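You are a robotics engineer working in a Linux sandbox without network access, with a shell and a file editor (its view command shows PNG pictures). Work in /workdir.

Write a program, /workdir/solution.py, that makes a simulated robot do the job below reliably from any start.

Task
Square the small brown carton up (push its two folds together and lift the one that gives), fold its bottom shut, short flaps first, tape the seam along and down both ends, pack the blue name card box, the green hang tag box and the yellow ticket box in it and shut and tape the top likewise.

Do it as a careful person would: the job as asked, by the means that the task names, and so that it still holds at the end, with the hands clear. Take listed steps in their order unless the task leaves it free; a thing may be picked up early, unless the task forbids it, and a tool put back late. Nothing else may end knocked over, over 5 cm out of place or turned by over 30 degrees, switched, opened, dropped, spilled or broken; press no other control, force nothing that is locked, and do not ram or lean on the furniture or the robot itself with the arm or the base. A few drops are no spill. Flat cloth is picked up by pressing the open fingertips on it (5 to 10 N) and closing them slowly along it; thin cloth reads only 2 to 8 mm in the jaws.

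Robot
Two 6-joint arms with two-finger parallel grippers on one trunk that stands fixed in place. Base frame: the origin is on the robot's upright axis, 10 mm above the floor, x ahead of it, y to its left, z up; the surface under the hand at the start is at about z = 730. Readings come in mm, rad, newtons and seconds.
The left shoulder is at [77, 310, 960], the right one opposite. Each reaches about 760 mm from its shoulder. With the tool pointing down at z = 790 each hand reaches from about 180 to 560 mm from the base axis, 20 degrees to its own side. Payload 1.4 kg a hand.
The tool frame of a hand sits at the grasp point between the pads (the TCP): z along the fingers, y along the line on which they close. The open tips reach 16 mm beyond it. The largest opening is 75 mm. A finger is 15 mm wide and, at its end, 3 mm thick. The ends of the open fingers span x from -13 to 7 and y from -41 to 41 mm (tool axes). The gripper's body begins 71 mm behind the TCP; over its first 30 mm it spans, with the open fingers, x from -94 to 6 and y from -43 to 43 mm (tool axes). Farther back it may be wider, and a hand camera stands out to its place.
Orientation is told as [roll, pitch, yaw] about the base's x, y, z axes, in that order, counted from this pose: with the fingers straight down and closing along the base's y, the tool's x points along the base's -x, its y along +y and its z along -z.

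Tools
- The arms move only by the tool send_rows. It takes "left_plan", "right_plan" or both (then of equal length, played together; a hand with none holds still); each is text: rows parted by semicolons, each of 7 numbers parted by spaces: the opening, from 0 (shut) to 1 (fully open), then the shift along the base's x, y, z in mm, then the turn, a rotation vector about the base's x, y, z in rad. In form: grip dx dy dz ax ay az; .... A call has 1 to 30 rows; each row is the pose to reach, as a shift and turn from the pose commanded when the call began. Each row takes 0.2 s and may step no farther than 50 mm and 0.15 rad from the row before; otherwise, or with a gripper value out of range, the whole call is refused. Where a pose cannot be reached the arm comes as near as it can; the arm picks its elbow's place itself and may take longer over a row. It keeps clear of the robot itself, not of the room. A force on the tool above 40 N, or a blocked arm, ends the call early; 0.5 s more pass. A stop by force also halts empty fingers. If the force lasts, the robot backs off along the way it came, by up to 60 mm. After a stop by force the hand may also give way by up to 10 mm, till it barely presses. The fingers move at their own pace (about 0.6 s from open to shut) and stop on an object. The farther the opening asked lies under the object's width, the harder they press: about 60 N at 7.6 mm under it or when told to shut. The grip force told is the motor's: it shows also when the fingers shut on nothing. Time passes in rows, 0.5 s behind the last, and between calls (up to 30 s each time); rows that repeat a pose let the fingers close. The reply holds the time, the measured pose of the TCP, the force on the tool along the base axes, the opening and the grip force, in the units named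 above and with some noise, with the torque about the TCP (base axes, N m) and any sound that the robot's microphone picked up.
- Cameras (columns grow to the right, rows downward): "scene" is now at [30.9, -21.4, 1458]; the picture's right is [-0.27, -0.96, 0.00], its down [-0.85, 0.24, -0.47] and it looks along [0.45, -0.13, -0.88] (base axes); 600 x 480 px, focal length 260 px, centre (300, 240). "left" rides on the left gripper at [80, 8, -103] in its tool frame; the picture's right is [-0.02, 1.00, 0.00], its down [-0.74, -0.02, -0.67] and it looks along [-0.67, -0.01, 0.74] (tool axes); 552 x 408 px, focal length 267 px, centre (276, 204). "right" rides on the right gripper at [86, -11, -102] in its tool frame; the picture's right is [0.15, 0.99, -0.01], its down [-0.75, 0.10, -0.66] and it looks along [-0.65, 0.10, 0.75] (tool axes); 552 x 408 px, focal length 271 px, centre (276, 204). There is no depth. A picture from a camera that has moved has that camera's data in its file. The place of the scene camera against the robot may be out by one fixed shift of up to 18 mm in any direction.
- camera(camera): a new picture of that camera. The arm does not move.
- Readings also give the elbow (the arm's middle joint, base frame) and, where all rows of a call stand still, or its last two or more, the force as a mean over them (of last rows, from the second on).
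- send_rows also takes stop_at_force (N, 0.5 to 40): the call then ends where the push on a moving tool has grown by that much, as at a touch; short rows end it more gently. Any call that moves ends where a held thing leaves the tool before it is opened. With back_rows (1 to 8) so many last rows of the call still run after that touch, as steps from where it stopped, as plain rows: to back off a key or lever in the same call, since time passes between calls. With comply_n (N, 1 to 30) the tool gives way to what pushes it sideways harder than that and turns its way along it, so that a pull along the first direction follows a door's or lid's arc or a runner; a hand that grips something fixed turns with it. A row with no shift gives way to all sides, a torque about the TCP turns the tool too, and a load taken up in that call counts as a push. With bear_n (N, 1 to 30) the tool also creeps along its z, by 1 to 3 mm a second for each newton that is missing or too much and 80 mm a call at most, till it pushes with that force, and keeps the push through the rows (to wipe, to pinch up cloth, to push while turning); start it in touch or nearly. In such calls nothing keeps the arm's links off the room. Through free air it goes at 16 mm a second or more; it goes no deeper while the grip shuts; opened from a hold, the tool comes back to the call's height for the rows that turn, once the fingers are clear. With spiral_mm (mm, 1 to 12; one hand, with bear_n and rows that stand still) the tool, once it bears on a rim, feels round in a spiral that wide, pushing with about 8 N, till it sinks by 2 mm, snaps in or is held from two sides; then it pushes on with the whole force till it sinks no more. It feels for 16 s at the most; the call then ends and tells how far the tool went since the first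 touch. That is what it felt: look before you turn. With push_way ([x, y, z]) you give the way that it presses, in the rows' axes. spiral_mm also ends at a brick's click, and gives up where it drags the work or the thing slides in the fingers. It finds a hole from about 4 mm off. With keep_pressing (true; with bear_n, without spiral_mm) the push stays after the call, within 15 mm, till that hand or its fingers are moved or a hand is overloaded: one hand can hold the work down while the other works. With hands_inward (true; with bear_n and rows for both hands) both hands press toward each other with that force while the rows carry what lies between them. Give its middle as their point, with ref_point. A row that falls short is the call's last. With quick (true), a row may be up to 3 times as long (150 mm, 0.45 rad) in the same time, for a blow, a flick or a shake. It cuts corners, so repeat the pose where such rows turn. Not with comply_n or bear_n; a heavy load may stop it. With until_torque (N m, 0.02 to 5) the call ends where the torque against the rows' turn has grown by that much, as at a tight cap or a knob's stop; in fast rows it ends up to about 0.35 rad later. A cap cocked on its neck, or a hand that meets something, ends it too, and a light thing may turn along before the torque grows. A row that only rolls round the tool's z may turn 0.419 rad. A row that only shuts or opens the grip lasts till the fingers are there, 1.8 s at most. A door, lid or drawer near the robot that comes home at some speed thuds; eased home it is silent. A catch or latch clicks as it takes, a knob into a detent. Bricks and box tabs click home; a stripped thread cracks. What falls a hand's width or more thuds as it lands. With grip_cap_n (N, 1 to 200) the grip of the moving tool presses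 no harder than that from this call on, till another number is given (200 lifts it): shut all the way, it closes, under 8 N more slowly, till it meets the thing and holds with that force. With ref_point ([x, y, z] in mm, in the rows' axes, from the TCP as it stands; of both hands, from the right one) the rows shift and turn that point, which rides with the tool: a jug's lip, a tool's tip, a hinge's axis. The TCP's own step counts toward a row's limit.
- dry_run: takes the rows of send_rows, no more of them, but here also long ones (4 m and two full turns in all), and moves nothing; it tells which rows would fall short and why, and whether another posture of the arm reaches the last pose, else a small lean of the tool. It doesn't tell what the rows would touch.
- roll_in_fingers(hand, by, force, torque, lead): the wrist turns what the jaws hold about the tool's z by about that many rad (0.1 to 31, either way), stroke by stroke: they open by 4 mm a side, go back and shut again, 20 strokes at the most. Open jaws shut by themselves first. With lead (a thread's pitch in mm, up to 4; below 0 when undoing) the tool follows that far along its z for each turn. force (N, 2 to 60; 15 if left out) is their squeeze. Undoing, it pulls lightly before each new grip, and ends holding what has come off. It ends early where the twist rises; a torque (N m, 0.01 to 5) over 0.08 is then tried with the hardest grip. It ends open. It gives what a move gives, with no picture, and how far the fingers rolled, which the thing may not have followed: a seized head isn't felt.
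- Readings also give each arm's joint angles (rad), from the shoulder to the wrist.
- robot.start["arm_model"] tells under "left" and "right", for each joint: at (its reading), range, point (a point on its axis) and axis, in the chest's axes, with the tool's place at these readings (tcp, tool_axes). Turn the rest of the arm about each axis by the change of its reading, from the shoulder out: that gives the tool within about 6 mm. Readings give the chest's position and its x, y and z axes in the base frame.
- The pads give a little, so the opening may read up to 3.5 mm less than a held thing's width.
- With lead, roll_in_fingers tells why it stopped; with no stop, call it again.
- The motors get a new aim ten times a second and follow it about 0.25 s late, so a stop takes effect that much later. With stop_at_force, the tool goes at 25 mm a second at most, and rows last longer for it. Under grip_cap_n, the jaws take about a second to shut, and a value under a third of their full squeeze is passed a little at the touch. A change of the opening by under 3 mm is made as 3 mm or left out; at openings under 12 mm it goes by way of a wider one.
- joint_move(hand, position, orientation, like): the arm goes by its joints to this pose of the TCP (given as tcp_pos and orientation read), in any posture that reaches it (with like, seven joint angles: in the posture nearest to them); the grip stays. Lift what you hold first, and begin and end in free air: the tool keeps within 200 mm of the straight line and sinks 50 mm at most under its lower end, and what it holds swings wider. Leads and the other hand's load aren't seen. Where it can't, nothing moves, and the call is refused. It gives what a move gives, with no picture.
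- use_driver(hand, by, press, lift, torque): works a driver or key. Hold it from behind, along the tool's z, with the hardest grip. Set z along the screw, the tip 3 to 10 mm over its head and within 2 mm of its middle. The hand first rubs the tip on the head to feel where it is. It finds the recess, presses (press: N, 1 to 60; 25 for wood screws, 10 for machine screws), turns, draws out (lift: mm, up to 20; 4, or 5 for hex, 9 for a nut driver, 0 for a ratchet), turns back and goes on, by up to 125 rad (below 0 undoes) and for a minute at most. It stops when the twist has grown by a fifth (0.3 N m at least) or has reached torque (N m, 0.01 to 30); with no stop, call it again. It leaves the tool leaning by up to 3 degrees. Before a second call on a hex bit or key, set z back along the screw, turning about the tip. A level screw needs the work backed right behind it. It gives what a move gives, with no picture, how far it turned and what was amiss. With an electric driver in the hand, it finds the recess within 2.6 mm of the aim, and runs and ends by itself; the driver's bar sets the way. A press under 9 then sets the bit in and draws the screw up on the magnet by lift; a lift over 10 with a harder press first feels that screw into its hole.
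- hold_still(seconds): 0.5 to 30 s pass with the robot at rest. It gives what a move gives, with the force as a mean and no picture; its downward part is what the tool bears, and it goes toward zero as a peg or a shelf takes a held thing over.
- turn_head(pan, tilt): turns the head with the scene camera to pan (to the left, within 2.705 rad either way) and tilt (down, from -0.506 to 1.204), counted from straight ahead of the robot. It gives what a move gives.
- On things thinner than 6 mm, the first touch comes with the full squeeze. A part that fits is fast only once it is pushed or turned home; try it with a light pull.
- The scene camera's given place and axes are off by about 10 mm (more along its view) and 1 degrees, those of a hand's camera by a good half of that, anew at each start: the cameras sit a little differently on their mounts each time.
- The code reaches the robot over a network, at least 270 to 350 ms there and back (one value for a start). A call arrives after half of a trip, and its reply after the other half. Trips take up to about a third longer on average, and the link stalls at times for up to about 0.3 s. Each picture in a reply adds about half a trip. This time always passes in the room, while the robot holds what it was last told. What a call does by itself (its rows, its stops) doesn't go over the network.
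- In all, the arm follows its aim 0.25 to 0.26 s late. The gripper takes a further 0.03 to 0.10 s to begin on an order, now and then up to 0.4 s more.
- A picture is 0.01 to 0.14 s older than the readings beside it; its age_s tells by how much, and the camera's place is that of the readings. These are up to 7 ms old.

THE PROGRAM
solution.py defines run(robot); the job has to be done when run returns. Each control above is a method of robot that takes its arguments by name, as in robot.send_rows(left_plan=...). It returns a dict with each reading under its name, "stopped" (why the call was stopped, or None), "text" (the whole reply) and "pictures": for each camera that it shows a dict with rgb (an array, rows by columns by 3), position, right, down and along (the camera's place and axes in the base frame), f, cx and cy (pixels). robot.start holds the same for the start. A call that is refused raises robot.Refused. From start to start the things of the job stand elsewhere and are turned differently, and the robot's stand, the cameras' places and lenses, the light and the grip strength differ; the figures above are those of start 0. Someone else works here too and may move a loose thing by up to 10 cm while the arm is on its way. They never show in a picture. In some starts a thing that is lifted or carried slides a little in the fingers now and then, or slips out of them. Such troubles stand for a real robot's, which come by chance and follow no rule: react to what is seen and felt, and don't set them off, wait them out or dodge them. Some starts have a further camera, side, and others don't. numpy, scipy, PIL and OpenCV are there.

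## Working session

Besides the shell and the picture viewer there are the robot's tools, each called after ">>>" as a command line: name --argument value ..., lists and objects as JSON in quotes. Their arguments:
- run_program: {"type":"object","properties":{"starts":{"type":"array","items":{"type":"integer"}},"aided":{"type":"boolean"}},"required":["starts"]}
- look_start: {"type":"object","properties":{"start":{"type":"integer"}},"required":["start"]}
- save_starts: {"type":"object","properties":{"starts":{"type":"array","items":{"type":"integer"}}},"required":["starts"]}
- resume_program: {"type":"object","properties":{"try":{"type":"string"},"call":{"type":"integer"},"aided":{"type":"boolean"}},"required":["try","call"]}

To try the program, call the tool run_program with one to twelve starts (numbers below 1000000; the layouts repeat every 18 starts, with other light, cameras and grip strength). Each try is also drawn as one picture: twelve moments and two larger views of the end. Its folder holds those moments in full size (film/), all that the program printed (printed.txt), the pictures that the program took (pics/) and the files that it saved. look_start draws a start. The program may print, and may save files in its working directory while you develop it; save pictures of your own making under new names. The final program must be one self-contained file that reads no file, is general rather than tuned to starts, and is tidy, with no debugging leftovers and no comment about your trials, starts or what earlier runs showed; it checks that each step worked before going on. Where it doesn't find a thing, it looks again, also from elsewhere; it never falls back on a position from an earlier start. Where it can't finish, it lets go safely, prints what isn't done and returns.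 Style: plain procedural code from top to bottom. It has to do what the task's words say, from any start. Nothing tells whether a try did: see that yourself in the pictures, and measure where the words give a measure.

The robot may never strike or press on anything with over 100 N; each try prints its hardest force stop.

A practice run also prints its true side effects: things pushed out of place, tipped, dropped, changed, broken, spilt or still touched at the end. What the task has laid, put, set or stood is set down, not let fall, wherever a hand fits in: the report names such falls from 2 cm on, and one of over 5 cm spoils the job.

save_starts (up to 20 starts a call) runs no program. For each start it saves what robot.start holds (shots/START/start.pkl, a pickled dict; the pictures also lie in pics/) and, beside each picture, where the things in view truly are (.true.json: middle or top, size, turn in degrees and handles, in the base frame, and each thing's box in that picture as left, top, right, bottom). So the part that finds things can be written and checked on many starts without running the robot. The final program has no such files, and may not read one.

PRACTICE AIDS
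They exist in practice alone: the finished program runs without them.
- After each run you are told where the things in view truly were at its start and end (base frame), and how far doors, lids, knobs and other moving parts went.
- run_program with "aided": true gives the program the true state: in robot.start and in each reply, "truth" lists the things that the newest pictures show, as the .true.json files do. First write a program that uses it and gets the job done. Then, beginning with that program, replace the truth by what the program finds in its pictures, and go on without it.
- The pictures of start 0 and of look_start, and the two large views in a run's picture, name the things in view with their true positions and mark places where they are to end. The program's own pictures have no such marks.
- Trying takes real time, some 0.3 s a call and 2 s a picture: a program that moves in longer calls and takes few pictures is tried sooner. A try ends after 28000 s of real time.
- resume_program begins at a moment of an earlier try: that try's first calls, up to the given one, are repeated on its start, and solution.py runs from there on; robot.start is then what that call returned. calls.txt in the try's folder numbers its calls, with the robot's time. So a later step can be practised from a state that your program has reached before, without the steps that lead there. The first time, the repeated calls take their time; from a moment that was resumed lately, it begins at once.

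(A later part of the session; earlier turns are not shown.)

```bash
cd /workdir && cat src/d_survey.py src/e_boxes.py src/f_square.py
```

```text
# ---------------------------------------------------------------- looking round

def survey():
    """Finds the table and the flat carton, and calibrates arms and cameras on the carton."""
    learn_cameras()
    S.table = 740.0
    S.things = {"leaflet": [block([720, -200, 870], np.eye(3), [200, 900, 270])]}
    park(*HANDS)
    S.now = S.robot.turn_head(pan=-0.15, tilt=1.05)
    views = [look("scene")]
    find_table(views[0])
    carton = right_way_round(views, refit_carton(views, find_flat_carton(views[0]), radii=(8, 5, 3, 2))[0])
    keep_carton(carton)
    for hand in HANDS:
        for goal in viewpoints(hand, carton.place + S.table * Z, 7):
            travel(**{hand: goal})
            views.append(look(hand))
        park(hand)
    calibrate(views, carton)
    for hand in HANDS:
        S.arm[hand].goal = aim(where(hand), true_pose(hand)[1], OPEN)
    view = look("scene")
    find_table(view)
    note_loose_things(view)


def note_box(views, name):
    """Looks for a box in the first view, measures it in all, and tells whether it was found."""
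    rough = spot_box(views[0], name)
    if rough is None:
        return False
    values, share = refit_box(views, rough, (8, 5, 3, 2) if views[0].name in HANDS else (4, 3, 2))
    if share > 0.3:
        S.things[name] = [box_at(values)]
    return share > 0.3


def keep_gun(values):
    S.gun = values
    place, R = gun_lying(values)
    S.things["gun"] = [gun_parts(place, R)[0], block(place + R @ [25, 9, 0], R, [130, 106, 58]),
                       block(place + R @ [115, -32, 0], R, [80, 64, 58])]


def note_gun(views):
    rough = spot_gun(views[0])
    if rough is not None:
        keep_gun(refit_gun(views, rough, (8, 5, 3, 2) if views[0].name in HANDS else (4, 3, 2))[0])
    return rough is not None


def note_loose_things(view):
    for name in BOX_COLOURS:
        note_box([view], name)
    note_gun([view])


def locate_carton(guesses, **freedom):
    """With the arms out of the way, finds which of the guesses the carton is like, and where it is."""
    park(*HANDS)
    view = look("scene")
    spread = leeway(**freedom)
    rough = [drawn_to_card(view, carton_with(guess, yaw=guess.yaw + change * DEG), spread)
             for guess in guesses for change in (0, -25, 25)]
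    carton, share, _ = max(((*refit_carton([view], carton, spread), covered) for carton, covered in rough),
                           key=lambda found: (2 + found[1]) * found[2])
    if share < 0.3:
        raise Failed("the carton is not as it should be")
    keep_carton(carton)
    return carton

# ---------------------------------------------------------------- handling the boxes

BOX_GRIP, BOX_WEIGHT = 20, 1.8


def box_grasps(box):
    """Ways to take a box across its width, the upright ones first."""
    return [aim(np.r_[box.middle[:2], S.table + 19], tool_axes(np.sin(tilt) * side - np.cos(tilt) * Z, side), OPEN,
                point=np.array([0, 0, 6.0]))
            for tilt in np.array([0, -10, 10, -20, 20, -30]) * DEG for side in (box.R[:, 0], -box.R[:, 0])]


def carried_to(goal, solid, middle, R):
    """The goal that goes along when the solid is put at this middle with these axes."""
    change = R @ solid.R.T
    return changed(goal, place=middle + change @ (goal.place - solid.middle), R=change @ goal.R)


def take_up(hand, weight, middle, places, radii):
    """From now on the arm bears this weight and keeps these balls clear too."""
    p, R = true_pose(hand)
    S.arm[hand].load, S.arm[hand].carried = (weight, (middle - p) @ R), np.c_[(places - p) @ R, radii]


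def let_go(hand):
    S.arm[hand].load, S.arm[hand].carried = (0.0, NONE), np.zeros((0, 4))


def look_over_box(name):
    box = S.things[name][0]
    for goal in viewpoints("left", box.middle, 3, (200, 260), 55 * DEG)[::-1] or viewpoints("left", box.middle, 2):
        travel(left=goal)
        if note_box([look("left")], name):
            return S.things[name][0]
    raise Failed(f"the {name} is not found")


def draw_box_nearer(name):
    box = S.things[name][0]
    back = unit(([60, 300, 0] - box.middle) * [1, 1, 0])
    top = box.middle + box.half[2] * Z
    above, touch = easiest("left", ([aim(top + 40 * Z, R), aim(top, R)] for tilt in np.arange(30, 71, 10) * DEG
                                    for R in [tool_axes(-np.sin(tilt) * back - np.cos(tilt) * Z, cross(Z, back))]), name)
    travel(left=above)
    move(8, left=[touch, changed(touch, push=-7 * Z), changed(touch, 110 * back, push=3 * back - 7 * Z),
                  changed(touch, 105 * back), changed(above, 105 * back)])
    S.things[name] = [block(box.middle + 100 * back, box.R, 2 * box.half)]


def move_box(name, middle, yaw):
    """Puts a box elsewhere on the table."""
    for attempt in range(5):
        box = look_over_box(name)
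        plans = [[changed(g, 75 * Z), g, changed(put, 75 * Z), put] for g in box_grasps(box) for half in (0, np.pi)
                 for put in [carried_to(g, box, np.r_[middle[:2], box.middle[2]], turn((yaw + half) * Z))]]
        above, grasp, over, put = plan = easiest("left", plans, name)
        if reach_margin("left", plan) < 3 * DEG:
            draw_box_nearer(name)
            continue
        travel(left=above)
        move(12, left=changed(grasp, 32 * Z))
        settle("left", within=2)
        move(8, left=grasp)
        move(options=dict(grip_cap_n=BOX_GRIP), left=[changed(grasp, opening=0)] * 7)
        del S.things[name]
        take_up("left", BOX_WEIGHT, box.middle, corners(box), np.zeros(8))
        move(15, left=changed(above, opening=0))
        travel(25, left=changed(over, opening=0))
        move(10, left=changed(put, -Z, opening=0))
        let_go("left")
        move(15, left=[put, put, put, over])
        S.things[name] = [block(np.r_[middle[:2], box.middle[2]], turn(yaw * Z), 2 * box.half)]
        return


def clear_boxes_from(zone):
    """Moves each box that lies in the zone, a list of solids, to the nearest free place within easy reach."""
    shoulder = np.array([60, 300, S.table + 15])
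    places = np.c_[MAP[::4, ::4].reshape(-1, 2), np.full(MAP[::4, ::4, 0].size, shoulder[2])]
    radius = np.linalg.norm(places - shoulder, axis=1)
    ends = places + np.array([-22, 22])[:, None, None] * (places - shoulder) / radius[:, None]
    for name in sorted(BOX_COLOURS, key=lambda name: -S.things[name][0].middle[1]):
        box = S.things[name][0]
        if min(distances(np.vstack([corners(box), box.middle]), solid).min() for solid in zone) > 0:
            continue
        room = np.min([distances(ends, solid) - 72 for solid in obstacles(name)]
                      + [distances(ends, solid) - 42 for solid in zone] + [inland(ends) - 48], axis=(0, 1))
        room = np.min([room, radius - 260, 560 - radius, places[:, 0] - 290], axis=0)
        best = np.argmin(np.linalg.norm(places - box.middle, axis=1) - 20 * np.minimum(room, 0))
        move_box(name, places[best], bearing(places[best] - shoulder))

# ---------------------------------------------------------------- squaring the carton up

def leaning(inward, tilt, pitch=0):
    """Fingers that close along a level direction and lean that way by tilt, and away from the robot by pitch."""
    ahead = cross(Z, inward) * np.sign(-inward[1])
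    down = np.sin(pitch * DEG) * ahead - np.cos(pitch * DEG) * Z
    return tool_axes(np.sin(tilt * DEG) * inward + np.cos(tilt * DEG) * down, -ahead)


def floor_area(place, yaw, x0, x1, y0, y1):
    R = turn(yaw * Z)
    return block(np.r_[place[:2], S.table + 30] + R @ [(x0 + x1) / 2, (y0 + y1) / 2, 0], R, [x1 - x0, y1 - y0, 60])


def rim(solid):
    """Points round a solid's foot."""
    loop = corners(solid)[[0, 2, 6, 4, 0]] + 10 * Z
    return np.vstack([np.linspace(a, b, 10) for a, b in zip(loop, loop[1:])])


def room_round(solid):
    points = rim(solid)
    return min(distances(points, part).min() for part in S.things["leaflet"] + S.things["gun"])


def choose_work_place():
    """Where the carton is to stand: on the table, facing the robot, in reach of both arms and clear of all else."""
    def cost(place):
        yaw = bearing(place) - np.pi / 2
        room = [inland(rim(floor_area(place, yaw, -115, 115, -75, 75))).min() - 25, inland(place) - 100,
                room_round(floor_area(place, yaw, -115, 255, -116, 116)) - 30,
                room_round(floor_area(place, yaw, 250, 340, -30, 100)) - 15]
        return np.linalg.norm((place - [420, -70, 0]) * [1, 0.6, 0]) - 5 * np.minimum(room, 0).sum()

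    place = min((np.array([x, y, 0.0]) for x in range(380, 531, 10) for y in range(-120, 41, 10)), key=cost)
    S.work = Record(place=place, yaw=bearing(place) - np.pi / 2)


def sliding_way(carton):
    """The flat carton's poses on its way to the work place."""
    end = S.work.place + WIDTH / 2 * heading(S.work.yaw)
    swing = wrap(S.work.yaw - carton.yaw)
    shifts = sorted((np.array([x, y, 0.0]) for x in range(-120, 61, 15) for y in range(-60, 151, 15)), key=np.linalg.norm)
    way = []
    for part in np.linspace(0, 1, 2 + int(abs(swing) / (12 * DEG)))[1:-1]:
        place, yaw = carton.place + part * (end - carton.place), carton.yaw + part * swing
        free = (shift for shift in shifts if room_round(floor_area(place + shift, yaw, -182, 182, -116, 116)) > 25)
        way.append((place + next(free, NONE), yaw))
    return way + [(end, carton.yaw + swing)]


def make_room():
    choose_work_place()
    zone = [floor_area(place, yaw, -195, 195, -130, 130) for place, yaw in sliding_way(S.carton)]
    clear_boxes_from(zone + [floor_area(S.work.place, S.work.yaw, -275, 300, -140, 140)])


def slide_flat_carton():
    """Slides the flat carton to the work place under two fingertips."""
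    for stroke in range(9):
        carton = locate_carton([S.carton])
        way = [(carton.place, carton.yaw)] + sliding_way(carton)[:5]
        if len(way) == 2 and np.linalg.norm(way[1][0] - carton.place) < 18 and abs(way[1][1] - carton.yaw) < 6 * DEG:
            return
        swing = way[-1][1] - carton.yaw
        paths = {}
        for hand in HANDS:
            spots = np.array([place + (S.table + 9) * Z - SIDE[hand] * 92 * heading(S.work.yaw + yaw - carton.yaw - swing / 2)
                              for place, yaw in way])
            drags = [NONE] + [3 * unit(step + 1e-6) for step in np.diff(spots, axis=0)]
            paths[hand] = easiest(hand, ([aim(spot, leaning(SIDE[hand] * heading(S.work.yaw), 20, pitch), push=drag - 5 * Z)
                                          for spot, drag in zip(spots, drags)] for pitch in (0, 15, -15, 30, 45)), "carton")
        travel(**{hand: changed(path[0], 50 * Z, push=NONE) for hand, path in paths.items()})
        move(10, **{hand: [changed(path[0], push=NONE), path[0]] for hand, path in paths.items()})
        move(7, **{hand: path[1:] for hand, path in paths.items()})
        move(12, **{hand: [changed(path[-1], up * Z, push=NONE) for up in (0, 50)] for hand, path in paths.items()})
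    raise Failed("the flat carton does not slide to the work place")


def raise_fold(carton, height, overbend):
    """The left fingertips stop the left fold; the right ones push the other toward it, lift it and take it over."""
    u, start = heading(carton.yaw), carton.shear / DEG
    hinge = carton.place + (LENGTH - WIDTH * np.cos(carton.shear)) / 2 * u + S.table * Z
    lower_finger = TIP + [0, -12, 0]

    def fold(angle):
        return hinge + (WIDTH + 1) * (np.cos(angle * DEG) * u + np.sin(angle * DEG) * Z) + (height - 5) * Z

    def pusher(angle, pitch):
        return aim(fold(angle), leaning(-u, np.interp(angle, [0, 45, 90, 130], [38, 48, 42, 36]), pitch), 24,
                   point=lower_finger)

    pitch = max((0, 8, 16, 24), key=lambda p: min(0.15, reach_margin("right", [pusher(a, p) for a in (0, 45, 90, 135)])))
    stop = easiest("left", ([aim(hinge - (LENGTH + 14) * u, leaning(u, 38, p))] for p in (0, 8, 16, 24)), "carton")[0]
    ready = changed(pusher(start, pitch), 16 * u)
    travel(left=changed(stop, 40 * Z - 10 * u), right=changed(ready, 35 * Z + 10 * u))
    move(8, left=changed(stop, 8 * Z), right=changed(ready, 4 * Z))
    settle(*HANDS, within=2)
    move(4, left=[changed(stop, -2 * Z), changed(stop, -2 * Z, push=-8 * Z)])
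    stop = changed(stop, place=where("left"))
    if start < 5:
        down = changed(ready, -(height + 2) * Z)
        move(4, right=[down, changed(down, push=-3 * Z)])
        hinge[2] = where("right", lower_finger)[2]
        ready = changed(pusher(start, pitch), 16 * u)
    move(4, right=ready)
    settle("right", within=1.2)
    hinge += u * ((stop.place - hinge) @ u + LENGTH + 4)
    move(3, right=changed(pusher(start, pitch), -8 * u))

    def squeeze(angle, force, down=0):
        line = unit(fold(angle) - stop.place)
        return changed(stop, push=force * line * [1, 1, 0] - 8 * Z), changed(pusher(angle, pitch), push=-force * line - down * Z)

    def go(*stages):
        left, right = zip(*(squeeze(*stage) for stage in stages))
        move(5, left=list(left), right=list(right))

    def need(angle):
        return np.interp(angle, [6, 12, 25, 40, 55, 70, 85], [26, 22, 15, 10, 7, 5, 4])

    if start < 5:
        go((2, 8), (4.5, 16), (6, 24), (7.5, 26))
    go((max(start, 10), need(start) / 1.1),
       *[(a, need(a), np.interp(a, [60, 85], [0, 5])) for a in (15, 25, 40, 55, 70, 85) if a > start])
    move(10, left=[stop, changed(stop, 15 * Z - 20 * u), changed(stop, 120 * Z - 120 * u)])
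    move(7, right=[squeeze(a, 1, 6)[1] for a in np.linspace(95, overbend, 5)])
    move(7, right=[squeeze(a, 0, down)[1] for a, down in ((115, 3), (100, 1), (88, 0))]
         + [changed(pusher(88, pitch), 40 * u + 30 * Z)])
    return hinge - LENGTH / 2 * u


def square_up():
    overbend = 135
    for height in (6.5, 8.5, 5, 7.5, 10, 6):
        carton = S.carton
        front = raise_fold(carton, height, overbend) * [1, 1, 0]
        guesses = [carton_with(carton, shear=shear, place=front + WIDTH / 2 * np.cos(shear) * heading(carton.yaw))
                   for shear in np.array([88, 2, 20, 40, 60, 110]) * DEG]
        keep_carton(guesses[0])
        shear = locate_carton(guesses, shear=0.2).shear / DEG
        if shear > 84:
            return
        if shear > 70:
            overbend += 89 - shear
    raise Failed("the carton does not stay square")
```

```bash
cd /workdir && cat src/g_turn.py src/h_fold.py src/i_tape.py; cat dev/e23.py; cat dev/dbg.py; cat dev/b.sh dev/o.sh dev/show.sh
```

```text
# ---------------------------------------------------------------- standing the carton up and turning it over

FLAP_GRIP = 25


def facing(direction):
    """The number of the carton's wall that faces this way."""
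    return int(np.argmin([wall.R[:, 1] @ direction for wall in panels(S.carton)[::3]]))


def with_flaps(carton, end, ks, angle):
    flaps = carton.flaps.copy()
    flaps[end, ks] = angle * DEG
    return carton_with(carton, flaps=flaps)


def pinch(flap, inward, slant):
    """A hand holding a flap by its faces, the fingers slanting along it."""
    out, inward = flap.R[:, 2], inward * flap.R[:, 0]
    return aim(flap.middle + 14 * out - 15 * inward,
               tool_axes(np.sin(slant * DEG) * inward - np.cos(slant * DEG) * out, -inward), point=NONE)


def carry_carton(hand, k, spot, stance, lift):
    """Takes the carton by a flap of wall k and stands it at the spot with that flap up."""
    carton, end = S.carton, BOTTOM if stance is BOTTOM_UP else TOP
    tipping = turn_vector(stance @ carton.stance.T)
    tips = np.linalg.norm(tipping) > 1
    swing = wrap(spot.yaw - carton.yaw - np.pi / 4, np.pi) + np.pi / 4
    stages = [with_flaps(carton_with(carton, place=carton.place + part * (spot.place - carton.place),
                                     yaw=carton.yaw + part * swing, stance=turn(part * tipping) @ carton.stance),
                         end, k, tips * np.interp(part, [0, 0.4, 1], [-24, 0, 6])) for part in np.linspace(0, 1, 9)]
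    flaps = [panels(stage)[3 * k + 1 + end] for stage in stages]
    inward = np.sign(flaps[0].R[:, 0] @ [0.5, -SIDE[hand], 0])
    plans = ([changed(pinch(flap, inward, slant), 4 * Z) for flap in flaps] for slant in (35, 45, 25, 55))
    before, *path = easiest(hand, ([changed(plan[0], -55 * plan[0].R[:, 2] - 14 * tips * Z, opening=50 + 25 * tips), *plan]
                                   for plan in plans), "carton")
    travel(**{hand: before})
    settle(hand, within=3)
    move(10, **{hand: changed(path[0], -14 * tips * Z, opening=before.opening)})
    move(options=dict(grip_cap_n=FLAP_GRIP),
         **{hand: [changed(path[0], -down * tips * Z) for down in (12, 9, 6, 3, 0, 0, 0)]})
    move(20 if tips else 12, **{hand: [changed(goal, lift * Z) for goal in path[1:]]})
    move(8, **{hand: changed(path[-1], -4 * tips * Z)})
    move(15, **{hand: [changed(path[-1], up * Z, opening=50) for up in (-4, -4, -4, 55)]})
    keep_carton(with_flaps(stages[-1], end, k, 0))
    locate_carton([S.carton, carton], shear=0.15 if carton.stance is LYING else 0.04)


def tip_on_end():
    """Both hands take the carton between their fingertips, by its long walls, and stand it on its far end."""
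    carton, ahead = S.carton, heading(S.carton.yaw)
    pivot = carton.place + (S.table + FLAP + LONG_HALF) * Z

    def holding(angle, up, gap, force):
        goals = {}
        for hand in HANDS:
            inward = SIDE[hand] * cross(ahead, Z)
            toe = np.cos((15 + angle) * DEG) * ahead - np.sin((15 + angle) * DEG) * Z
            goals[hand] = aim(pivot + up * Z - (WIDTH / 2 + BOARD + gap) * inward,
                              tool_axes(inward + 0.33 * toe, toe), 55, force * (inward + 0.1 * Z))
        return goals

    def go(step, *stages):
        move(step, **{hand: [holding(*stage)[hand] for stage in stages] for hand in HANDS}); angles('tip','scene')

    travel(**holding(0, 20, 35, 0))
    go(10, (0, 0, 14, 0))
    settle(*HANDS, within=3)
    go(4, (0, 0, 0, 0), (0, 0, 0, 6))
    go(10, (0, 15, 0, 6), (15, 35, 0, 6), (30, 45, 0, 6))
    go(10, (45, 45, 0, 6), (60, 45, 0, 6), (75, 40, 0, 6), (90, 15, 0, 6))
    go(5, (90, -6, 0, 6), (90, -6, 0, 0), (90, 0, 35, 0))
    keep_carton(carton_with(carton, stance=ON_END))
    locate_carton([S.carton, carton])

# ---------------------------------------------------------------- folding the flaps

CREASE = 380.0  # N mm that fold a long flap


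def upper_end():
    return BOTTOM if S.carton.stance[2, 2] > 0 else TOP


def on_flap(k, angle, radius):
    """The place on an upper flap's outer face at this distance from its hinge, and the way that shuts it."""
    wall = panels(S.carton)[3 * k]
    inward, c, s = wall.R[:, 1], np.cos(angle * DEG), np.sin(angle * DEG)
    hinge, way = wall.middle + wall.half[2] * Z + BOARD / 2 * inward, c * inward - s * Z
    return hinge + radius * (c * Z + s * inward) - BOARD * way, way


def set_flaps(ks, angle):
    keep_carton(with_flaps(S.carton, upper_end(), ks, angle))


def pad_on_flap(k, angle, radius, R, opening, force, shift=NONE):
    """The fingers astride an upper flap, the outer one's pad on its face. Only the pads grip the card."""
    place, way = on_flap(k, angle, radius)
    outer = -np.sign(R[:, 1] @ on_flap(k, 0, 0)[1])
    return aim(place + shift, R, opening, force * way, TIP + outer * opening / 2 * Y)


def come_astride(paths, ks):
    ready = {hand: changed(paths[hand][0], -8 * on_flap(k, 0, 0)[1]) for hand, k in zip(HANDS, ks)}
    travel(**{hand: changed(ready[hand], 45 * Z) for hand in HANDS})
    settle(*HANDS, within=3)
    move(10, **ready)


def push_through(paths, most=12):
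    """Takes the hands through their goals in step; a hand that lags pushes harder till it has caught up."""
    extra = dict.fromkeys(paths, 0.0)
    for stage in zip(*paths.values()):
        stage = dict(zip(paths, stage))
        for attempt in range(5):
            move(6, **{hand: changed(goal, push=goal.push + extra[hand] * unit(goal.push)) for hand, goal in stage.items()})
            lags = {hand: (goal.place - where(hand, goal.point)) @ unit(goal.push) for hand, goal in stage.items()}
            angles('push','scene'); print('      ',*[(round(lags[h]),'%.1f'%extra[h],felt(h).round(1)) for h in paths])
            for hand, goal in stage.items():
                force = np.linalg.norm(goal.push)
                extra[hand] = np.clip(extra[hand] + 0.13 * lags[hand], -force, most - force)
            if max(lags.values()) < 5:
                break


def fold_short_flaps():
    """Both hands fold the short flaps at once, and far past level, as the card springs back."""
    keep_carton(carton_with(S.carton, shear=np.pi / 2))
    u, ks = heading(wrap(S.carton.yaw + np.pi / 2, np.pi) - np.pi / 2), [facing(Y), facing(-Y)]
    paths = {hand: [pad_on_flap(k, angle, np.interp(angle, [90, 165], [50, 46]), leaning(SIDE[hand] * u, tilt, 20), 28, min(2.5, angle / 20))
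                    for angle in range(0, 166, 15) for tilt in [np.interp(angle, [110, 165], [18, 6])]]
             for hand, k in zip(HANDS, ks)}
    come_astride(paths, ks)
    move(6, **paths); angles('short','scene')
    move(10, **{hand: [changed(goal, push=NONE) for goal in paths[hand][:5:-1]]
                + [changed(paths[hand][6], 85 * Z - SIDE[hand] * 50 * u, push=NONE)] for hand in HANDS}); angles('off','scene')
    set_flaps(ks, 88)
    locate_carton([S.carton], shear=0.04)


def crease_long_flaps():
    """Both hands fold the long flaps shut at once. They spring back about halfway."""
    ks = [facing(Y), facing(-Y)]

    def pushing(k, angle):
        radius = np.interp(angle, [0, 90], [54, 50])
        place, way = on_flap(k, angle, radius)
        inward, slope = on_flap(k, 0, 0)[1], np.interp(angle, [0, 90], [25, 42]) * DEG
        return aim(place, tool_axes(np.cos(slope) * inward - np.sin(slope) * Z, -Z), 60,
                   min(1, angle / 20) * CREASE / radius * way, TIP + np.interp(angle, [20, 45], [-6, 4]) * X)

    paths = {hand: [pushing(k, angle) for angle in (0, 15, 28, 41, 54, 66, 78, 90)] for hand, k in zip(HANDS, ks)}
    travel(**{hand: changed(paths[hand][0], -30 * on_flap(k, 0, 0)[1]) for hand, k in zip(HANDS, ks)})
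    settle(*HANDS, within=3)
    move(6, **{hand: paths[hand][0] for hand in HANDS})
    push_through({hand: path[1:] for hand, path in paths.items()})
    move(10, **{hand: [changed(pushing(k, angle), push=NONE) for angle in (90, 66, 41, 20)] for hand, k in zip(HANDS, ks)})
    set_flaps(ks, 51)
    locate_carton([S.carton], flaps=0.1 * (S.carton.flaps == 51 * DEG))


def hold_long_flaps():
    """The left fingers, one on each long flap, press both shut and stay there."""
    k, u = facing(Y), heading(wrap(S.carton.yaw, np.pi))
    R, path = tool_axes(u - 1.2 * Z, -u), []
    for angle in (45, 55, 65, 75, 83, 90):
        place, way = on_flap(k, angle, 51)
        aside = (place - S.carton.place) @ cross(Z, u)
        path.append(aim(place - aside * cross(Z, u) - 35 * u, R, min(OPEN, 2 * aside),
                        -np.interp(angle, [45, 65, 90], [0.1, 11, 16]) * Z))
    travel(left=changed(path[0], 45 * Z, push=NONE))
    settle("left", within=2)
    push_through({"left": path}, most=22)
    move(left=aim(where("left"), R, path[-1].opening, -19 * Z)); angles('held','scene','left')
    set_flaps([k, facing(-Y)], 90)

# ---------------------------------------------------------------- handling the tape gun

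GUN_WEIGHT, GUN_MIDDLE = 4.5, np.array([15.0, -8, 0])
GUN_BALLS = np.array([*([x, -17, 0, 16] for x in range(-140, -20, 25)), [100, -35, 0, 32], [135, -45, 0, 28],
                      *(np.r_[ROLL + 27 * heading(k * np.pi / 3), 32] for k in range(6))])
GUN_HOLD = np.array([-58.0, -17, -2])


def gun_grasp(values, way):
    """The hand on the handle of the lying gun, its camera toward the roll (way 1) or away from it (way -1)."""
    place, R = gun_lying(values)
    return aim(place + R @ GUN_HOLD, tool_axes(-Z, way * R[:, 0]), 60, point=-6 * X)


def pick_gun(hand, way):
    grasp = gun_grasp(S.gun, way)
    travel(**{hand: changed(grasp, 70 * Z)})
    settle(hand, within=2)
    move(10, **{hand: grasp})
    settle(hand, within=2)
    move(options=dict(grip_cap_n=200), **{hand: [changed(grasp, opening=0)] * 5})
    del S.things["gun"]
    place, R = gun_lying(S.gun)
    take_up(hand, GUN_WEIGHT, place + R @ GUN_MIDDLE, place + GUN_BALLS[:, :3] @ R.T, GUN_BALLS[:, 3])
    S.held = Record(roller=grasp.point + (place + R @ ROLLER - grasp.place) @ grasp.R, axes=grasp.R.T @ R)
    move(12, **{hand: changed(grasp, 80 * Z, opening=0)})


def put_gun(hand, values, way):
    put = changed(gun_grasp(values, way), opening=0)
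    travel(22, **{hand: changed(put, 60 * Z)})
    settle(hand, within=3)
    move(8, **{hand: put})
    let_go(hand)
    move(12, **{hand: [put] + [changed(put, up * Z, opening=60) for up in (0, 0, 0, 70)]})
    keep_gun(values)


def roller_at(place, way, pitch, push=NONE):
    """The gun's roller at this place, the handle leading along the way and raised by pitch."""
    x = -np.cos(pitch * DEG) * way - np.sin(pitch * DEG) * Z
    z = cross(Z, way)
    return aim(place, np.column_stack([x, cross(z, x), z]) @ S.held.axes.T, 0, push, S.held.roller)


# ---------------------------------------------------------------- taping

WALL = LENGTH / 2 + BOARD + ROLLER_RADIUS  # from the carton's middle to the roller on an end wall
TAIL = 55.0  # so far the tape goes down each end


def best_by_trial(score, low, high, tries=150):
    """Values within the bounds that score well."""
    chance, found = np.random.default_rng(0), []
    for values in sorted(chance.uniform(low, high, (tries, len(low))), key=score)[-3:]:
        best = score(values)
        for size in np.linspace(0.12, 0.01, tries):
            trial = np.clip(values + chance.normal(0, size * np.subtract(high, low)), low, high)
            best, values = max((best, values), (score(trial), trial), key=lambda pair: pair[0])
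        found.append(values)
    return max(found, key=score)


def steadying(top, gun_goals):
    """The left fingertips on the shut carton, the arm reaching over the right one as it goes through its goals."""
    right_arm = np.vstack([laden_at("right", goal) for goal in gun_goals])
    solids, R = obstacles("carton"), turn(S.carton.yaw * Z)

    def goal(v):
        return aim(top + R @ [v[0], v[1], 0], chain("left", [-0.7, 0, np.pi / 2, *v[2:]])[1])

    def score(v):
        goals = [goal(v), changed(goal(v), 60 * Z)]
        shape = np.vstack([shape_at("left", g)[:-2] for g in goals])
        return min(gap_between(shape, right_arm), gap_to(shape[:28], solids), 4 * reach_margin("left", goals) / DEG,
                   -300 * goals[0].R[2, 2] - 190)

    return goal(best_by_trial(score, [-70, -45, 0.6, -0.9, -2], [70, 45, 2, 0.9, 2]))


def tape_seam():
    """Rolls the gun up the right end, along the seam and down the left end, and cuts the tape there."""
    way, wall = -heading(S.carton.yaw), panels(S.carton)[0]
    top = S.carton.place + (wall.middle[2] + wall.half[2] + BOARD) * Z

    def at(along, up, pitch, forward=0, down=0):
        return roller_at(top + along * way + up * Z, way, pitch, forward * way - down * Z)

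    def roll(*stages):
        for stage in stages:
            move(6, right=at(*stage))
            settle("right", within=3, rounds=2); rep(str(stage))

    def touched(direction):
        return direction * ((where("right", S.held.roller) - S.arm["right"].goal.place) @ direction)

    steady = steadying(top, [at(WALL, -8, 40), at(WALL, -TAIL, 40), at(WALL + 3, -TAIL, 58)])
    travel(22, right=at(-WALL - 35, -20, 80))
    roll((-WALL - 15, -TAIL, 80), (-WALL, -TAIL, 80, 2), (-WALL, -TAIL, 80, 6.5))
    top = top + touched(way)
    roll((-WALL, -32, 80, 6), (-WALL, -14, 80, 5), (-WALL, -2, 80, 2), (-WALL + 4, 10, 80), (-WALL + 18, 12, 80, 0, 1),
         (-WALL + 22, 12, 80, 0, 8))
    top = top + touched(Z)
    roll((-70, 12, 80, 0, 10), (-35, 12, 80, 0, 14))
    holding = changed(S.arm["left"].goal, push=NONE)
    move(12, left=[holding, changed(holding, 50 * (Z + way))])
    park("left")
    roll((10, 12, 68, 0, 12), (55, 12, 56, 0, 10), (85, 12, 48, 0, 9), (104, 12, 45, 0, 8), (110, 14, 45), (WALL + 4, 8, 40),
         (WALL + 4, -8, 40)); save('edge')
    travel(left=changed(steady, 60 * Z))
    move(10, left=[steady, changed(steady, push=-14 * Z)]); rep('held','scene','left')
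    roll((WALL, -8, 40, -2), (WALL, -10, 40, -6.5))
    top = top + touched(way)
    roll((WALL, -32, 40, -6.5), (WALL, -TAIL, 40, -6.5)); rep('down','scene','left')
    S.heard = ""
    for pitch in (50, 56, 62, 68):
        roll((WALL + 0.45 * (pitch - 49), -TAIL, pitch, -6.5))
        if "snap" in S.heard:
            break
    move(8, right=[changed(S.arm["right"].goal, push=NONE), at(WALL + 20, -TAIL, 45)])
    move(12, left=[steady, changed(steady, 60 * Z)])
    park("left")
    move(15, right=at(WALL + 25, 50, 60))
def main(robot):
    VERB[0]=0; S.taping=Record(place=np.array([452,70,0.]),yaw=0.0); S.folding=Record(place=np.array([415,10,0.]),yaw=-np.pi/2)
    carry_carton('left',facing(X),S.taping,BOTTOM_UP,6); save('T')
    crease_long_flaps(); save('creased')
    hold_long_flaps(); save('held')

# ---- debug layer (development only)
import builtins, pickle, copy
np.set_printoptions(precision=2,suppress=True,linewidth=200)
_f=open('out.txt','w'); DATA=[]; VERB=[1]; CALLS=[0]
def print(*a): builtins.print(*a,file=_f,flush=True)
class Spy:
    def __init__(s,r): s.r=r; s.start=r.start; s.Refused=r.Refused; s.truth=r.start.get('truth')
    def __getattr__(s,n):
        def f(**k):
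            o=getattr(s.r,n)(**k); CALLS[0]+=1; s.truth=o.get('truth',s.truth); return o
        return f
def things():
    T=S.robot.truth; return (T['things'] if isinstance(T,dict) else T) or []
def truth(name):
    for t in things():
        if t['name']==name: return t
def pic(c): return S.robot.camera(camera=c)['pictures'][c]
def angles(tag='',*cams):
    for c in cams: pic(c)
    o=[]
    for t in things():
        n=t['name']
        if 'now' in t and 'carton' in n:
            if abs(t['now'])>1.5 and n[-9:] not in('back wall','ight wall'): o.append(''.join(w[0] for w in n.split()[3:])+'=%.0f'%t['now'])
            elif n.endswith('back wall'): o.append('sh=%.0f'%(180-t['now']))
        elif n=='small brown carton' or (n=='red tape gun' and t['tilt']>2): o.append('%s%s y%.0f t%.0f'%(n[0].upper(),np.array(t['centre']).astype(int),t['yaw'],t['tilt']))
        elif 'tape' in n and 'gun' not in n: o.append(str(t))
    print('##',CALLS[0],tag,S.now['time_s'],' '.join(sorted(o)))
_play=play
def play(paths,**o):
    ok=_play(paths,**o)
    ex=[l for l in S.now['text'].split('\n') if not l.startswith(('left_','right_','time_s','chest','head','left joints','right joints')) and 'stops so far' not in l]
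    if not ok or ex: print('NOTE',CALLS[0],S.now['stopped'],ex)
    for h,p in paths.items():
        g=p[-1]; m=[np.minimum(q-LOW,HIGH-q) for q in (posture(h,x)-S.arm[h].offset for x in p)]; m=np.min(m,0)
        if m.min()<0.02: print('LIMIT',CALLS[0],h,m)
        if VERB[0]: print('  ',CALLS[0],h[0],g.place.round(0),'err',(where(h,g.point)-g.place).round(1),'F',np.round(S.now[h+'_force']))
    return ok
def save(tag):
    pickle.dump({k:v for k,v in vars(S).items() if k not in('robot',)}|{'calls':CALLS[0]},open('state_%s.pkl'%tag,'wb')); print('SAVED',tag,'call',CALLS[0])
def restore(robot,blob):
    import base64,zlib
    d=pickle.loads(zlib.decompress(base64.b64decode(blob))); CALLS[0]=d.pop('calls'); vars(S).update(d); S.robot=robot; S.heard=""
    for a in S.arm.values(): a.carried=np.reshape(a.carried,(-1,4))
    if hasattr(getattr(S,'carton',0),'turns'): S.carton.stance=turn((1-S.carton.turns)*np.pi/2*X); del S.carton.turns
def run(robot):
    import traceback
    robot=Spy(robot)
    try:
        if 'BLOB' in globals(): restore(robot,BLOB)
        else: wake(robot)
        main(robot)
    except Exception: print(''.join(traceback.format_exc().splitlines(True)[-9:])); S.LAST=LAST; save('crash')
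_easiest=easiest
def easiest(hand,plans,*t):
    plans=list(plans); p=_easiest(hand,plans,*t); print('   easiest',hand,[i for i,x in enumerate(plans) if x is p],'of',len(plans),'%.0f'%ease(hand,p,obstacles(*t))); return p
def lean(s,t,u): return tool_axes(s*u*np.sin(t*DEG)-Z*np.cos(t*DEG),-cross(Z,u))

def snap(tag,v,c):
    im=cv2.resize(v.rgb.astype(np.uint8),None,fx=2,fy=2,interpolation=cv2.INTER_CUBIC)
    for s in panels(c):
        for p in project(v,corners(s)): cv2.circle(im,tuple(np.round(p*2+.5).astype(int)),1,(255,0,0),-1)
    x,y=(2*project(v,c.place+(S.table+100)*Z)).astype(int)
    cv2.imwrite('see_%03d_%s.png'%(CALLS[0],tag),im[max(0,y-170):y+170,max(0,x-220):x+220,::-1])
_look=look; LAST={}
def look(n): LAST[n]=_look(n); return LAST[n]
_locate=locate_carton
def locate_carton(g,**k):
    try: c=_locate(g,**k)
    finally: angles('located')
    print('SEE',c.place[:2].round(),'yaw %.1f shear %.1f'%(c.yaw/DEG,c.shear/DEG),(c.flaps/DEG).round().astype(int).tolist(),'share %.2f'%refit_carton([LAST['scene']],c,radii=(2,))[1]); snap('c',LAST['scene'],c); return c
def felt(hand):
    """force that the tip exerts, from joint deflection (friction not removed)"""
    q=read_joints(hand); L=chain(hand,q); tau=(joints_for(hand,*S.arm[hand].command)-q)*STIFFNESS; p=L[0]+L[1]@S.arm[hand].goal.point
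    J=np.array([torques(L,e,p) for e in np.eye(3)]).T; w=1/((FRICTION+LOAD_FRICTION*np.abs(own_weight(L)))*STIFFNESS)
    return np.linalg.lstsq(J*w[:,None],tau*w,rcond=None)[0]
def true_carton():
    t=truth('small brown carton'); w=[x for x in things() if x['name'].endswith('wall')]
    if not t or not w: return None
    sh=(180-w[0]['now'] if 'back' in w[0]['name'] else w[0]['now'])*DEG; yaw=t['yaw']*DEG
    return carton_with(S.carton,yaw=yaw,shear=sh,place=np.r_[t['centre'][:2],0]+70*heading(yaw+sh*np.sign(S.carton.stance[2,2])))
def rep(tag,*cams):
    angles(tag,*cams); t=-heading(S.carton.yaw); A=np.column_stack([t,cross(Z,t),Z]); o=S.carton.place+(S.table+(165 if upper_end()==BOTTOM else 98))*Z
    print('      roller',((where('right',S.held.roller)-o)@A).round(),'F',(felt('right')@A).round(1),'L',((where('left')-o)@A).round(),(felt('left')@A).round(1))
#!/bin/bash
# usage: b.sh eN [state.pkl]  -> solution.py (experiment build)
cd /workdir
cat src/[a-y]_*.py dev/dbg.py > solution.py
if [ -n "$2" ]; then python3 -c "
import zlib,base64,pickle
b=open('$2','rb').read(); print('BLOB=',base64.b64encode(zlib.compress(b)))
import sys; sys.stderr.write('resume at call %d\n'%pickle.loads(b)['calls'])" >> solution.py; fi
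cat dev/$1.py >> solution.py
python3 -m py_compile solution.py && rm -rf __pycache__
#!/bin/bash
# prints out.txt of all tries of the last run (or run number $1)
n=${1:-$(ls -d /workdir/runs/* | tail -1 | sed 's/.*\/\([0-9]*\)_.*/\1/')}
for d in /workdir/runs/${n}*; do echo "== $(basename $d)"; grep -E "${G:-.}" $d/out.txt | tail -${T:-200} | cut -c1-${W:-200}; done
#!/bin/bash
# usage: show.sh cols scale [glob] [skip] ; montage of the last run's pictures -> dev/m1.png
d=${RUN:-$(ls -d /workdir/runs/* | tail -1)}
python3 -c "
import sys,glob; sys.path.insert(0,'/workdir/dev')
from mont import mont
import os; os.system('rm -f /workdir/dev/m1.png'); mont(sorted(glob.glob('$d/pics/${3:-*}.png'))[${4:-3:}],'/workdir/dev/m1.png',$1,$2,${CROP:-(50,40,550,380)})"
```

```bash
cd /workdir && cat dev/dry.py | head -80; sed -i 's/carton, end = S.carton, BOTTOM if stance is BOTTOM_UP else TOP/carton, end = S.carton, BOTTOM if stance[2, 2] > 0 else TOP/' src/g_turn.py; dev/b.sh e23 runs/036_start22/state_short.pkl
```

```text
"""usage: dry.py eN state.pkl : plays the experiment on an ideal kinematic robot, reporting limits and small gaps"""
import sys
exec(open('/workdir/dev/off.py').read())
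VERB=[0]; CALLS=[0]; ROWS=[0]; TRACE=[]
def readings():
    now=dict(S.now,stopped=None,text='')
    for h in HANDS:
        p,R=chain(h,S.arm[h].wanted)[:2]
        now[h+'_tcp_pos']=p; now[h+'_orientation']=Rotation.from_matrix(R@TOOL_DOWN).as_euler('xyz')
    return now
class Dry:
    truth=None
    def send_rows(s,**k): CALLS[0]+=1; ROWS[0]+=max(k.get(h+'_plan','').count(';')+1 for h in HANDS); return readings()
    def turn_head(s,**k): return readings()
    def hold_still(s,**k): return readings()
def caller():
    f=sys._getframe(2); o=[]
    while f and len(o)<2:
        if f.f_code.co_name not in('move','play','<module>'): o.append('%s:%d'%(f.f_code.co_name,f.f_lineno))
        f=f.f_back
    return ' '.join(o)
def full_shape(h,g):
    s=shape_at(h,g); c=S.arm[h].carried
    if len(c): s=np.vstack([np.c_[g.place-g.R@g.point+c[:,:3]@g.R.T,c[:,3]],s])
    return s
_play=play
def play(paths,**o):
    w={}
    def low(k,v): w[k]=min(w.get(k,1e9),v)
    for gs in zip(*paths.values()):
        G={h:S.arm[h].goal for h in HANDS}|dict(zip(paths,gs)); sh={h:full_shape(h,G[h]) for h in HANDS}; TRACE.append((CALLS[0],sh,dict(S.things)))
        low('arms',gap_between(sh['left'],sh['right'])-15)
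        for h in paths:
            q=posture(h,G[h])-S.arm[h].offset; m=np.minimum(q-LOW,HIGH-q)/DEG; low(h[0]+' j%d'%m.argmin(),m.min()-5)
            s=shape_at(h,G[h]); low(h[0]+' trunk',gap_to(sh[h][:-8],obstacles(*S.things))-25); low(h[0]+' self',gap_between(sh[h][:-16],s[-8:])-5)
            low(h[0]+' table',(s[6:,2]-s[6:,3]).min()-S.table)
            for n,t in S.things.items(): low(h[0]+' '+n,gap_to(s[8:-8] if n!='leaflet' else sh[h][:-8],t))
    bad={k:round(v) for k,v in w.items() if v<0}
    if bad: print('   !',CALLS[0],caller(),bad)
    return _play(paths,**o)
def angles(*a): pass
def rep(*a): pass
def pic(*a): pass
def felt(h): return NONE
def truth(n): return None
def save(tag): print('SAVE',tag,'calls',CALLS[0],'rows',ROWS[0])
def look(n): return None
def note_gun(v): return True
def note_box(v,n): return True
def locate_carton(g,**k): park(*HANDS); keep_carton(g[0]); return g[0]
def sketch(items,out='/workdir/dev/m1.png'):
    """items: entries of TRACE; top, front and side views"""
    ims=[]
    for _,sh,things in items:
        row=[]
        for A,o in ((np.array([-Y,-X,Z]),(220,290)),(np.array([-Y,-Z,-X]),(220,470)),(np.array([X,-Z,-Y]),(60,470))):
            im=np.full((300,460 if o[0]>100 else 360,3),255,np.uint8); P=lambda p:np.round(p@A[:2].T/3+o).astype(np.int32); L=[]
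            for n,t in list(things.items())+[('trunk',obstacles(*S.things))]:
                for s in t: L.append((s.middle@A[2]-(2000 if n=='trunk' else 0),'p',cv2.convexHull(P(corners(s))),{'carton':(200,150,90),'gun':(230,60,60),'trunk':(225,225,225)}.get(n,(170,200,170))))
            for h in HANDS:
                for k,b in enumerate(sh[h]): L.append((b[:3]@A[2],'b',b,(255,120,0) if k<len(sh[h])-41 else (120,120,255) if h=='left' else (110,110,110)))
            for _,k,d,c in sorted(L,key=lambda l:l[0]):
                if k=='p': cv2.fillConvexPoly(im,d,c); cv2.polylines(im,[d],True,(0,0,0))
                else: cv2.circle(im,tuple(P(d[:3])),max(1,int(d[3]/3)),c,-1); cv2.circle(im,tuple(P(d[:3])),max(1,int(d[3]/3)),(0,0,0),1)
            row.append(im)
        ims.append(np.hstack(row))
    tile(ims,1,out)
if __name__=='__main__' and len(sys.argv)>2:
    load_state(sys.argv[2]); S.robot=Dry(); exec(compile(open('/workdir/dev/%s.py'%sys.argv[1]).read(),sys.argv[1],'exec')); main(S.robot); print('calls',CALLS[0],'rows',ROWS[0])
    if len(sys.argv)>3: sketch([[t for t in TRACE if t[0]<=int(c)][-1] for c in sys.argv[3:]])resume at call 143
```

>>> resume_program --try "036_start22" --call 143 --aided true

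```text
start 22: the program ran to its end; ended at 448 s after 46 calls; force stops 0; side effects: small carton back bottom is still touched; small carton front bottom is still touched; picture: runs/049_start22/film.png
truly, at the start (base frame, mm): small brown carton middle [332.0, -135.0, 739.0], turned -93.0 degrees; blue name card box middle [216.0, 116.0, 753.0], turned -56.0 degrees; small brown carton inside top [293.0, -133.0, 810.0], turned -93.0 degrees; green hang tag box middle [467.0, 127.0, 753.0], turned -155.0 degrees; yellow ticket box middle [349.0, 198.0, 753.0], turned 151.0 degrees; small brown carton left bottom flap middle [257.0, -91.0, 745.0], turned to 0.0 degrees (shut 90.0, open 0.0); small brown carton front bottom flap middle [251.0, -131.0, 739.0], turned to 0.0 degrees (shut 90.0, open 0.0); small brown carton left wall middle [334.0, -95.0, 745.0], turned to 2.0 degrees (shut 90.0, open 0.0); small brown carton left top flap middle [412.0, -100.0, 745.0], turned to 0.0 degrees (shut 90.0, open 0.0); small brown carton front top flap middle [413.0, -140.0, 739.0], turned to 0.0 degrees (shut 90.0, open 0.0); small brown carton back bottom flap middle [243.0, -270.0, 747.0], turned to 0.0 degrees (shut 90.0, open 0.0); small brown carton back wall middle [324.0, -275.0, 747.0], turned to 178.0 degrees (shut 90.0, open 0.0); small brown carton back top flap middle [405.0, -280.0, 747.0], turned to 0.0 degrees (shut 90.0, open 0.0)
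truly, at the end (base frame, mm): small brown carton middle [439.0, -11.0, 853.0], turned -1.0 degrees; blue name card box middle [216.0, 116.0, 753.0], turned -56.0 degrees; small brown carton inside top [441.0, 61.0, 893.0], turned -1.0 degrees; green hang tag box middle [502.0, 238.0, 753.0], turned 173.0 degrees; yellow ticket box middle [358.0, 264.0, 753.0], turned 174.0 degrees; small brown carton left bottom flap middle [368.0, 61.0, 895.0], turned to 90.0 degrees (shut 90.0, open 0.0); small brown carton front bottom flap middle [440.0, 25.0, 899.0], turned to 90.3 degrees (shut 90.0, open 0.0); small brown carton back bottom flap middle [449.0, 97.0, 899.0], turned to 90.3 degrees (shut 90.0, open 0.0); small brown carton left wall middle [333.0, 64.0, 853.0], turned to 87.2 degrees (shut 90.0, open 0.0); small brown carton back wall middle [449.0, 133.0, 853.0], turned to 92.8 degrees (shut 90.0, open 0.0); small brown carton left top flap middle [333.0, 64.0, 776.0], turned to 0.0 degrees (shut 90.0, open 0.0); small brown carton front top flap middle [439.0, -10.0, 772.0], turned to 0.8 degrees (shut 90.0, open 0.0); red tape gun middle [333.0, -542.0, 766.0], turned 7.0 degrees; leaflet middle [698.0, -227.0, 870.0], turned -92.0 degrees
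truly, parts that move: small brown carton left bottom flap turns from 90 (shut) to 0 (open) degrees: 0 at the start, 0 to 156 on the way, 90 at the end; small brown carton front bottom flap turns from 90 (shut) to 0 (open) degrees: 0 at the start, -4.5 to 90.3 on the way, 90.3 at the end; small brown carton left wall turns from 90 (shut) to 0 (open) degrees: 2 at the start, 2 to 135 on the way, 87.2 at the end; small brown carton left top flap turns from 90 (shut) to 0 (open) degrees: 0 at the start, 0 to 0 on the way, 0 at the end; small brown carton front top flap turns from 90 (shut) to 0 (open) degrees: 0 at the start, -0.4 to 3.8 on the way, 0.8 at the end; small brown carton back bottom flap turns from 90 (shut) to 0 (open) degrees: 0 at the start, -5 to 90.3 on the way, 90.3 at the end; small brown carton back wall turns from 90 (shut) to 0 (open) degrees: 178 at the start, 45 to 178 on the way, 92.8 at the end; small brown carton back top flap turns from 90 (shut) to 0 (open) degrees: 0 at the start, -3 to 3.2 on the way, 0.4 at the end
```

```bash
cd /workdir && dev/o.sh
```

```text
== 049_start22
   easiest left [3] of 4 5
## 152 located 380.8 S[439  -2 853] y0 t90 lbf=90 sh=87
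SEE [449.  70.] yaw 0.9 shear 82.4 [[-6, 88, 0, 88], [0, 0, 0, 0]] share 0.46
SAVED T call 152
## 157 push 399.8 S[441  -1 853] y0 t90 bbf=13 fbf=12 lbf=90 lw=87 rbf=89 sh=87
       (0, '0.0', array([ 0.3, -6.1, -2.1])) (2, '0.0', array([ 0.1,  7.2, -3.3]))
## 159 push 401.9 S[441  -1 853] y0 t90 bbf=25 fbf=28 lbf=88 lw=87 rbf=89 sh=87
       (0, '0.0', array([ 0.9, -8.5, -4.5])) (0, '0.3', array([-0.5,  7.3, -4.3]))
## 161 push 404.0 S[441   0 853] y0 t90 bbf=36 fbf=38 lbf=88 lw=87 rbf=89 sh=87
       (0, '-0.0', array([ 1. , -8.4, -5.1])) (1, '0.4', array([-0. ,  8.6, -6.8]))
## 163 push 406.0 S[441   0 853] y0 t90 bbf=47 fbf=53 lbf=89 lw=87 rbf=89 sh=87
       (0, '-0.0', array([ 1.2, -8.6, -7.8])) (-1, '0.5', array([-0.3,  7.4, -7.8]))
## 165 push 407.9 S[441   0 853] y0 t90 bbf=58 fbf=72 lbf=89 lw=87 rbf=89 sh=87
       (-1, '-0.1', array([ 1.4, -7.5, -9.1])) (-5, '0.4', array([-0.5,  5.2, -7.6]))
## 167 push 409.8 S[441   0 853] y0 t90 bbf=77 fbf=87 lbf=90 lw=87 rbf=89 sh=87
       (-4, '-0.2', array([  1.2,  -6.1, -10.4])) (-7, '-0.2', array([-0.3,  3.9, -7.7]))
## 169 push 411.8 S[441  -5 853] y0 t90 bbf=88 btf=-3 fbf=90 ftf=4 lbf=90 lw=87 sh=87
       (-5, '-0.8', array([ 1.1, -3.3, -9.2])) (-3, '-1.1', array([ 0. ,  0.6, -7.5]))
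## 173 located 428.3 S[440 -10 853] y-2 t90 bbf=46 lbf=90 sh=87
SEE [449.  58.] yaw -2.5 shear 82.4 [[56, 88, 50, 88], [0, 0, 0, 0]] share 0.67
SAVED creased call 173
## 176 push 435.6 S[440 -10 853] y-2 t90 bbf=48 fbf=49 ftf=2 lbf=90 lw=87 sh=87
       (0, '0.0', array([ 1.6, -0.7, -1.9]))
## 178 push 437.7 S[440 -12 853] y-1 t90 bbf=59 fbf=64 lbf=89 lw=87 sh=87
       (-8, '0.0', array([ 1.2, -0.7, -6.1]))
## 180 push 439.8 S[439 -11 853] y-1 t90 bbf=72 fbf=75 lbf=89 lw=87 sh=87
       (-11, '-1.0', array([ 0.9, -0.7, -9.8]))
## 182 push 441.4 S[439 -11 853] y-1 t90 bbf=82 fbf=84 lbf=90 lw=87 sh=87
       (-11, '-2.3', array([  1.3,  -0.7, -10.9]))
## 184 push 443.1 S[439 -11 853] y-1 t90 bbf=89 fbf=90 lbf=90 lw=87 sh=87
       (-10, '-3.7', array([  1.2,  -0.8, -11. ]))
## 186 push 444.8 S[439 -11 853] y-1 t90 bbf=90 fbf=90 lbf=90 lw=87 sh=87
       (-4, '-5.0', array([  2.7,  -1.4, -12.8]))
## 189 held 446.9 S[439 -11 853] y-1 t90 bbf=90 fbf=90 lbf=90 lw=87 sh=87
SAVED held call 189
```

```bash
cd /workdir; ls runs/049_start22 runs/049_start22/pics | head -60; python3 -c "
import cv2,glob,numpy as np
f=sorted(glob.glob('runs/049_start22/see_*.png')); ims=[cv2.imread(x) for x in f]
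p=sorted(glob.glob('runs/049_start22/pics/*.png'))
a=cv2.imread(p[-2]); b=cv2.imread(p[-1])
top=np.hstack(ims); bot=np.hstack([cv2.resize(a[40:380,50:490],(440,340)),cv2.resize(b,(440,340))])
cv2.imwrite('dev/m1.png',np.vstack([top,bot]))"
```

```text
runs/049_start22:
calls.txt
film
film.png
out.txt
pics
printed.txt
see_152_c.png
see_173_c.png
solution.py
state_T.pkl
state_creased.pkl
state_held.pkl

runs/049_start22/pics:
177_scene.json
177_scene.png
187_scene.json
187_scene.png
192_scene.json
192_scene.png
194_scene.json
194_scene.png
196_scene.json
196_scene.png
198_scene.json
198_scene.png
200_scene.json
200_scene.png
202_scene.json
202_scene.png
204_scene.json
204_scene.png
208_scene.json
208_scene.png
211_scene.json
211_scene.png
213_scene.json
213_scene.png
215_scene.json
215_scene.png
217_scene.json
217_scene.png
219_scene.json
219_scene.png
221_scene.json
221_scene.png
223_scene.json
223_scene.png
224_left.json
224_left.png
```

View /workdir/dev/m1.png

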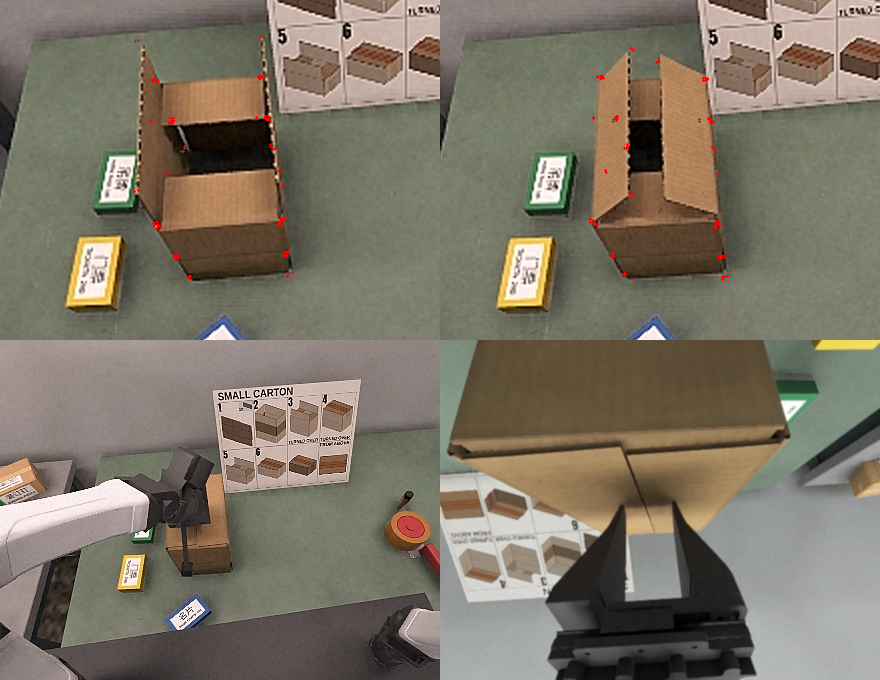

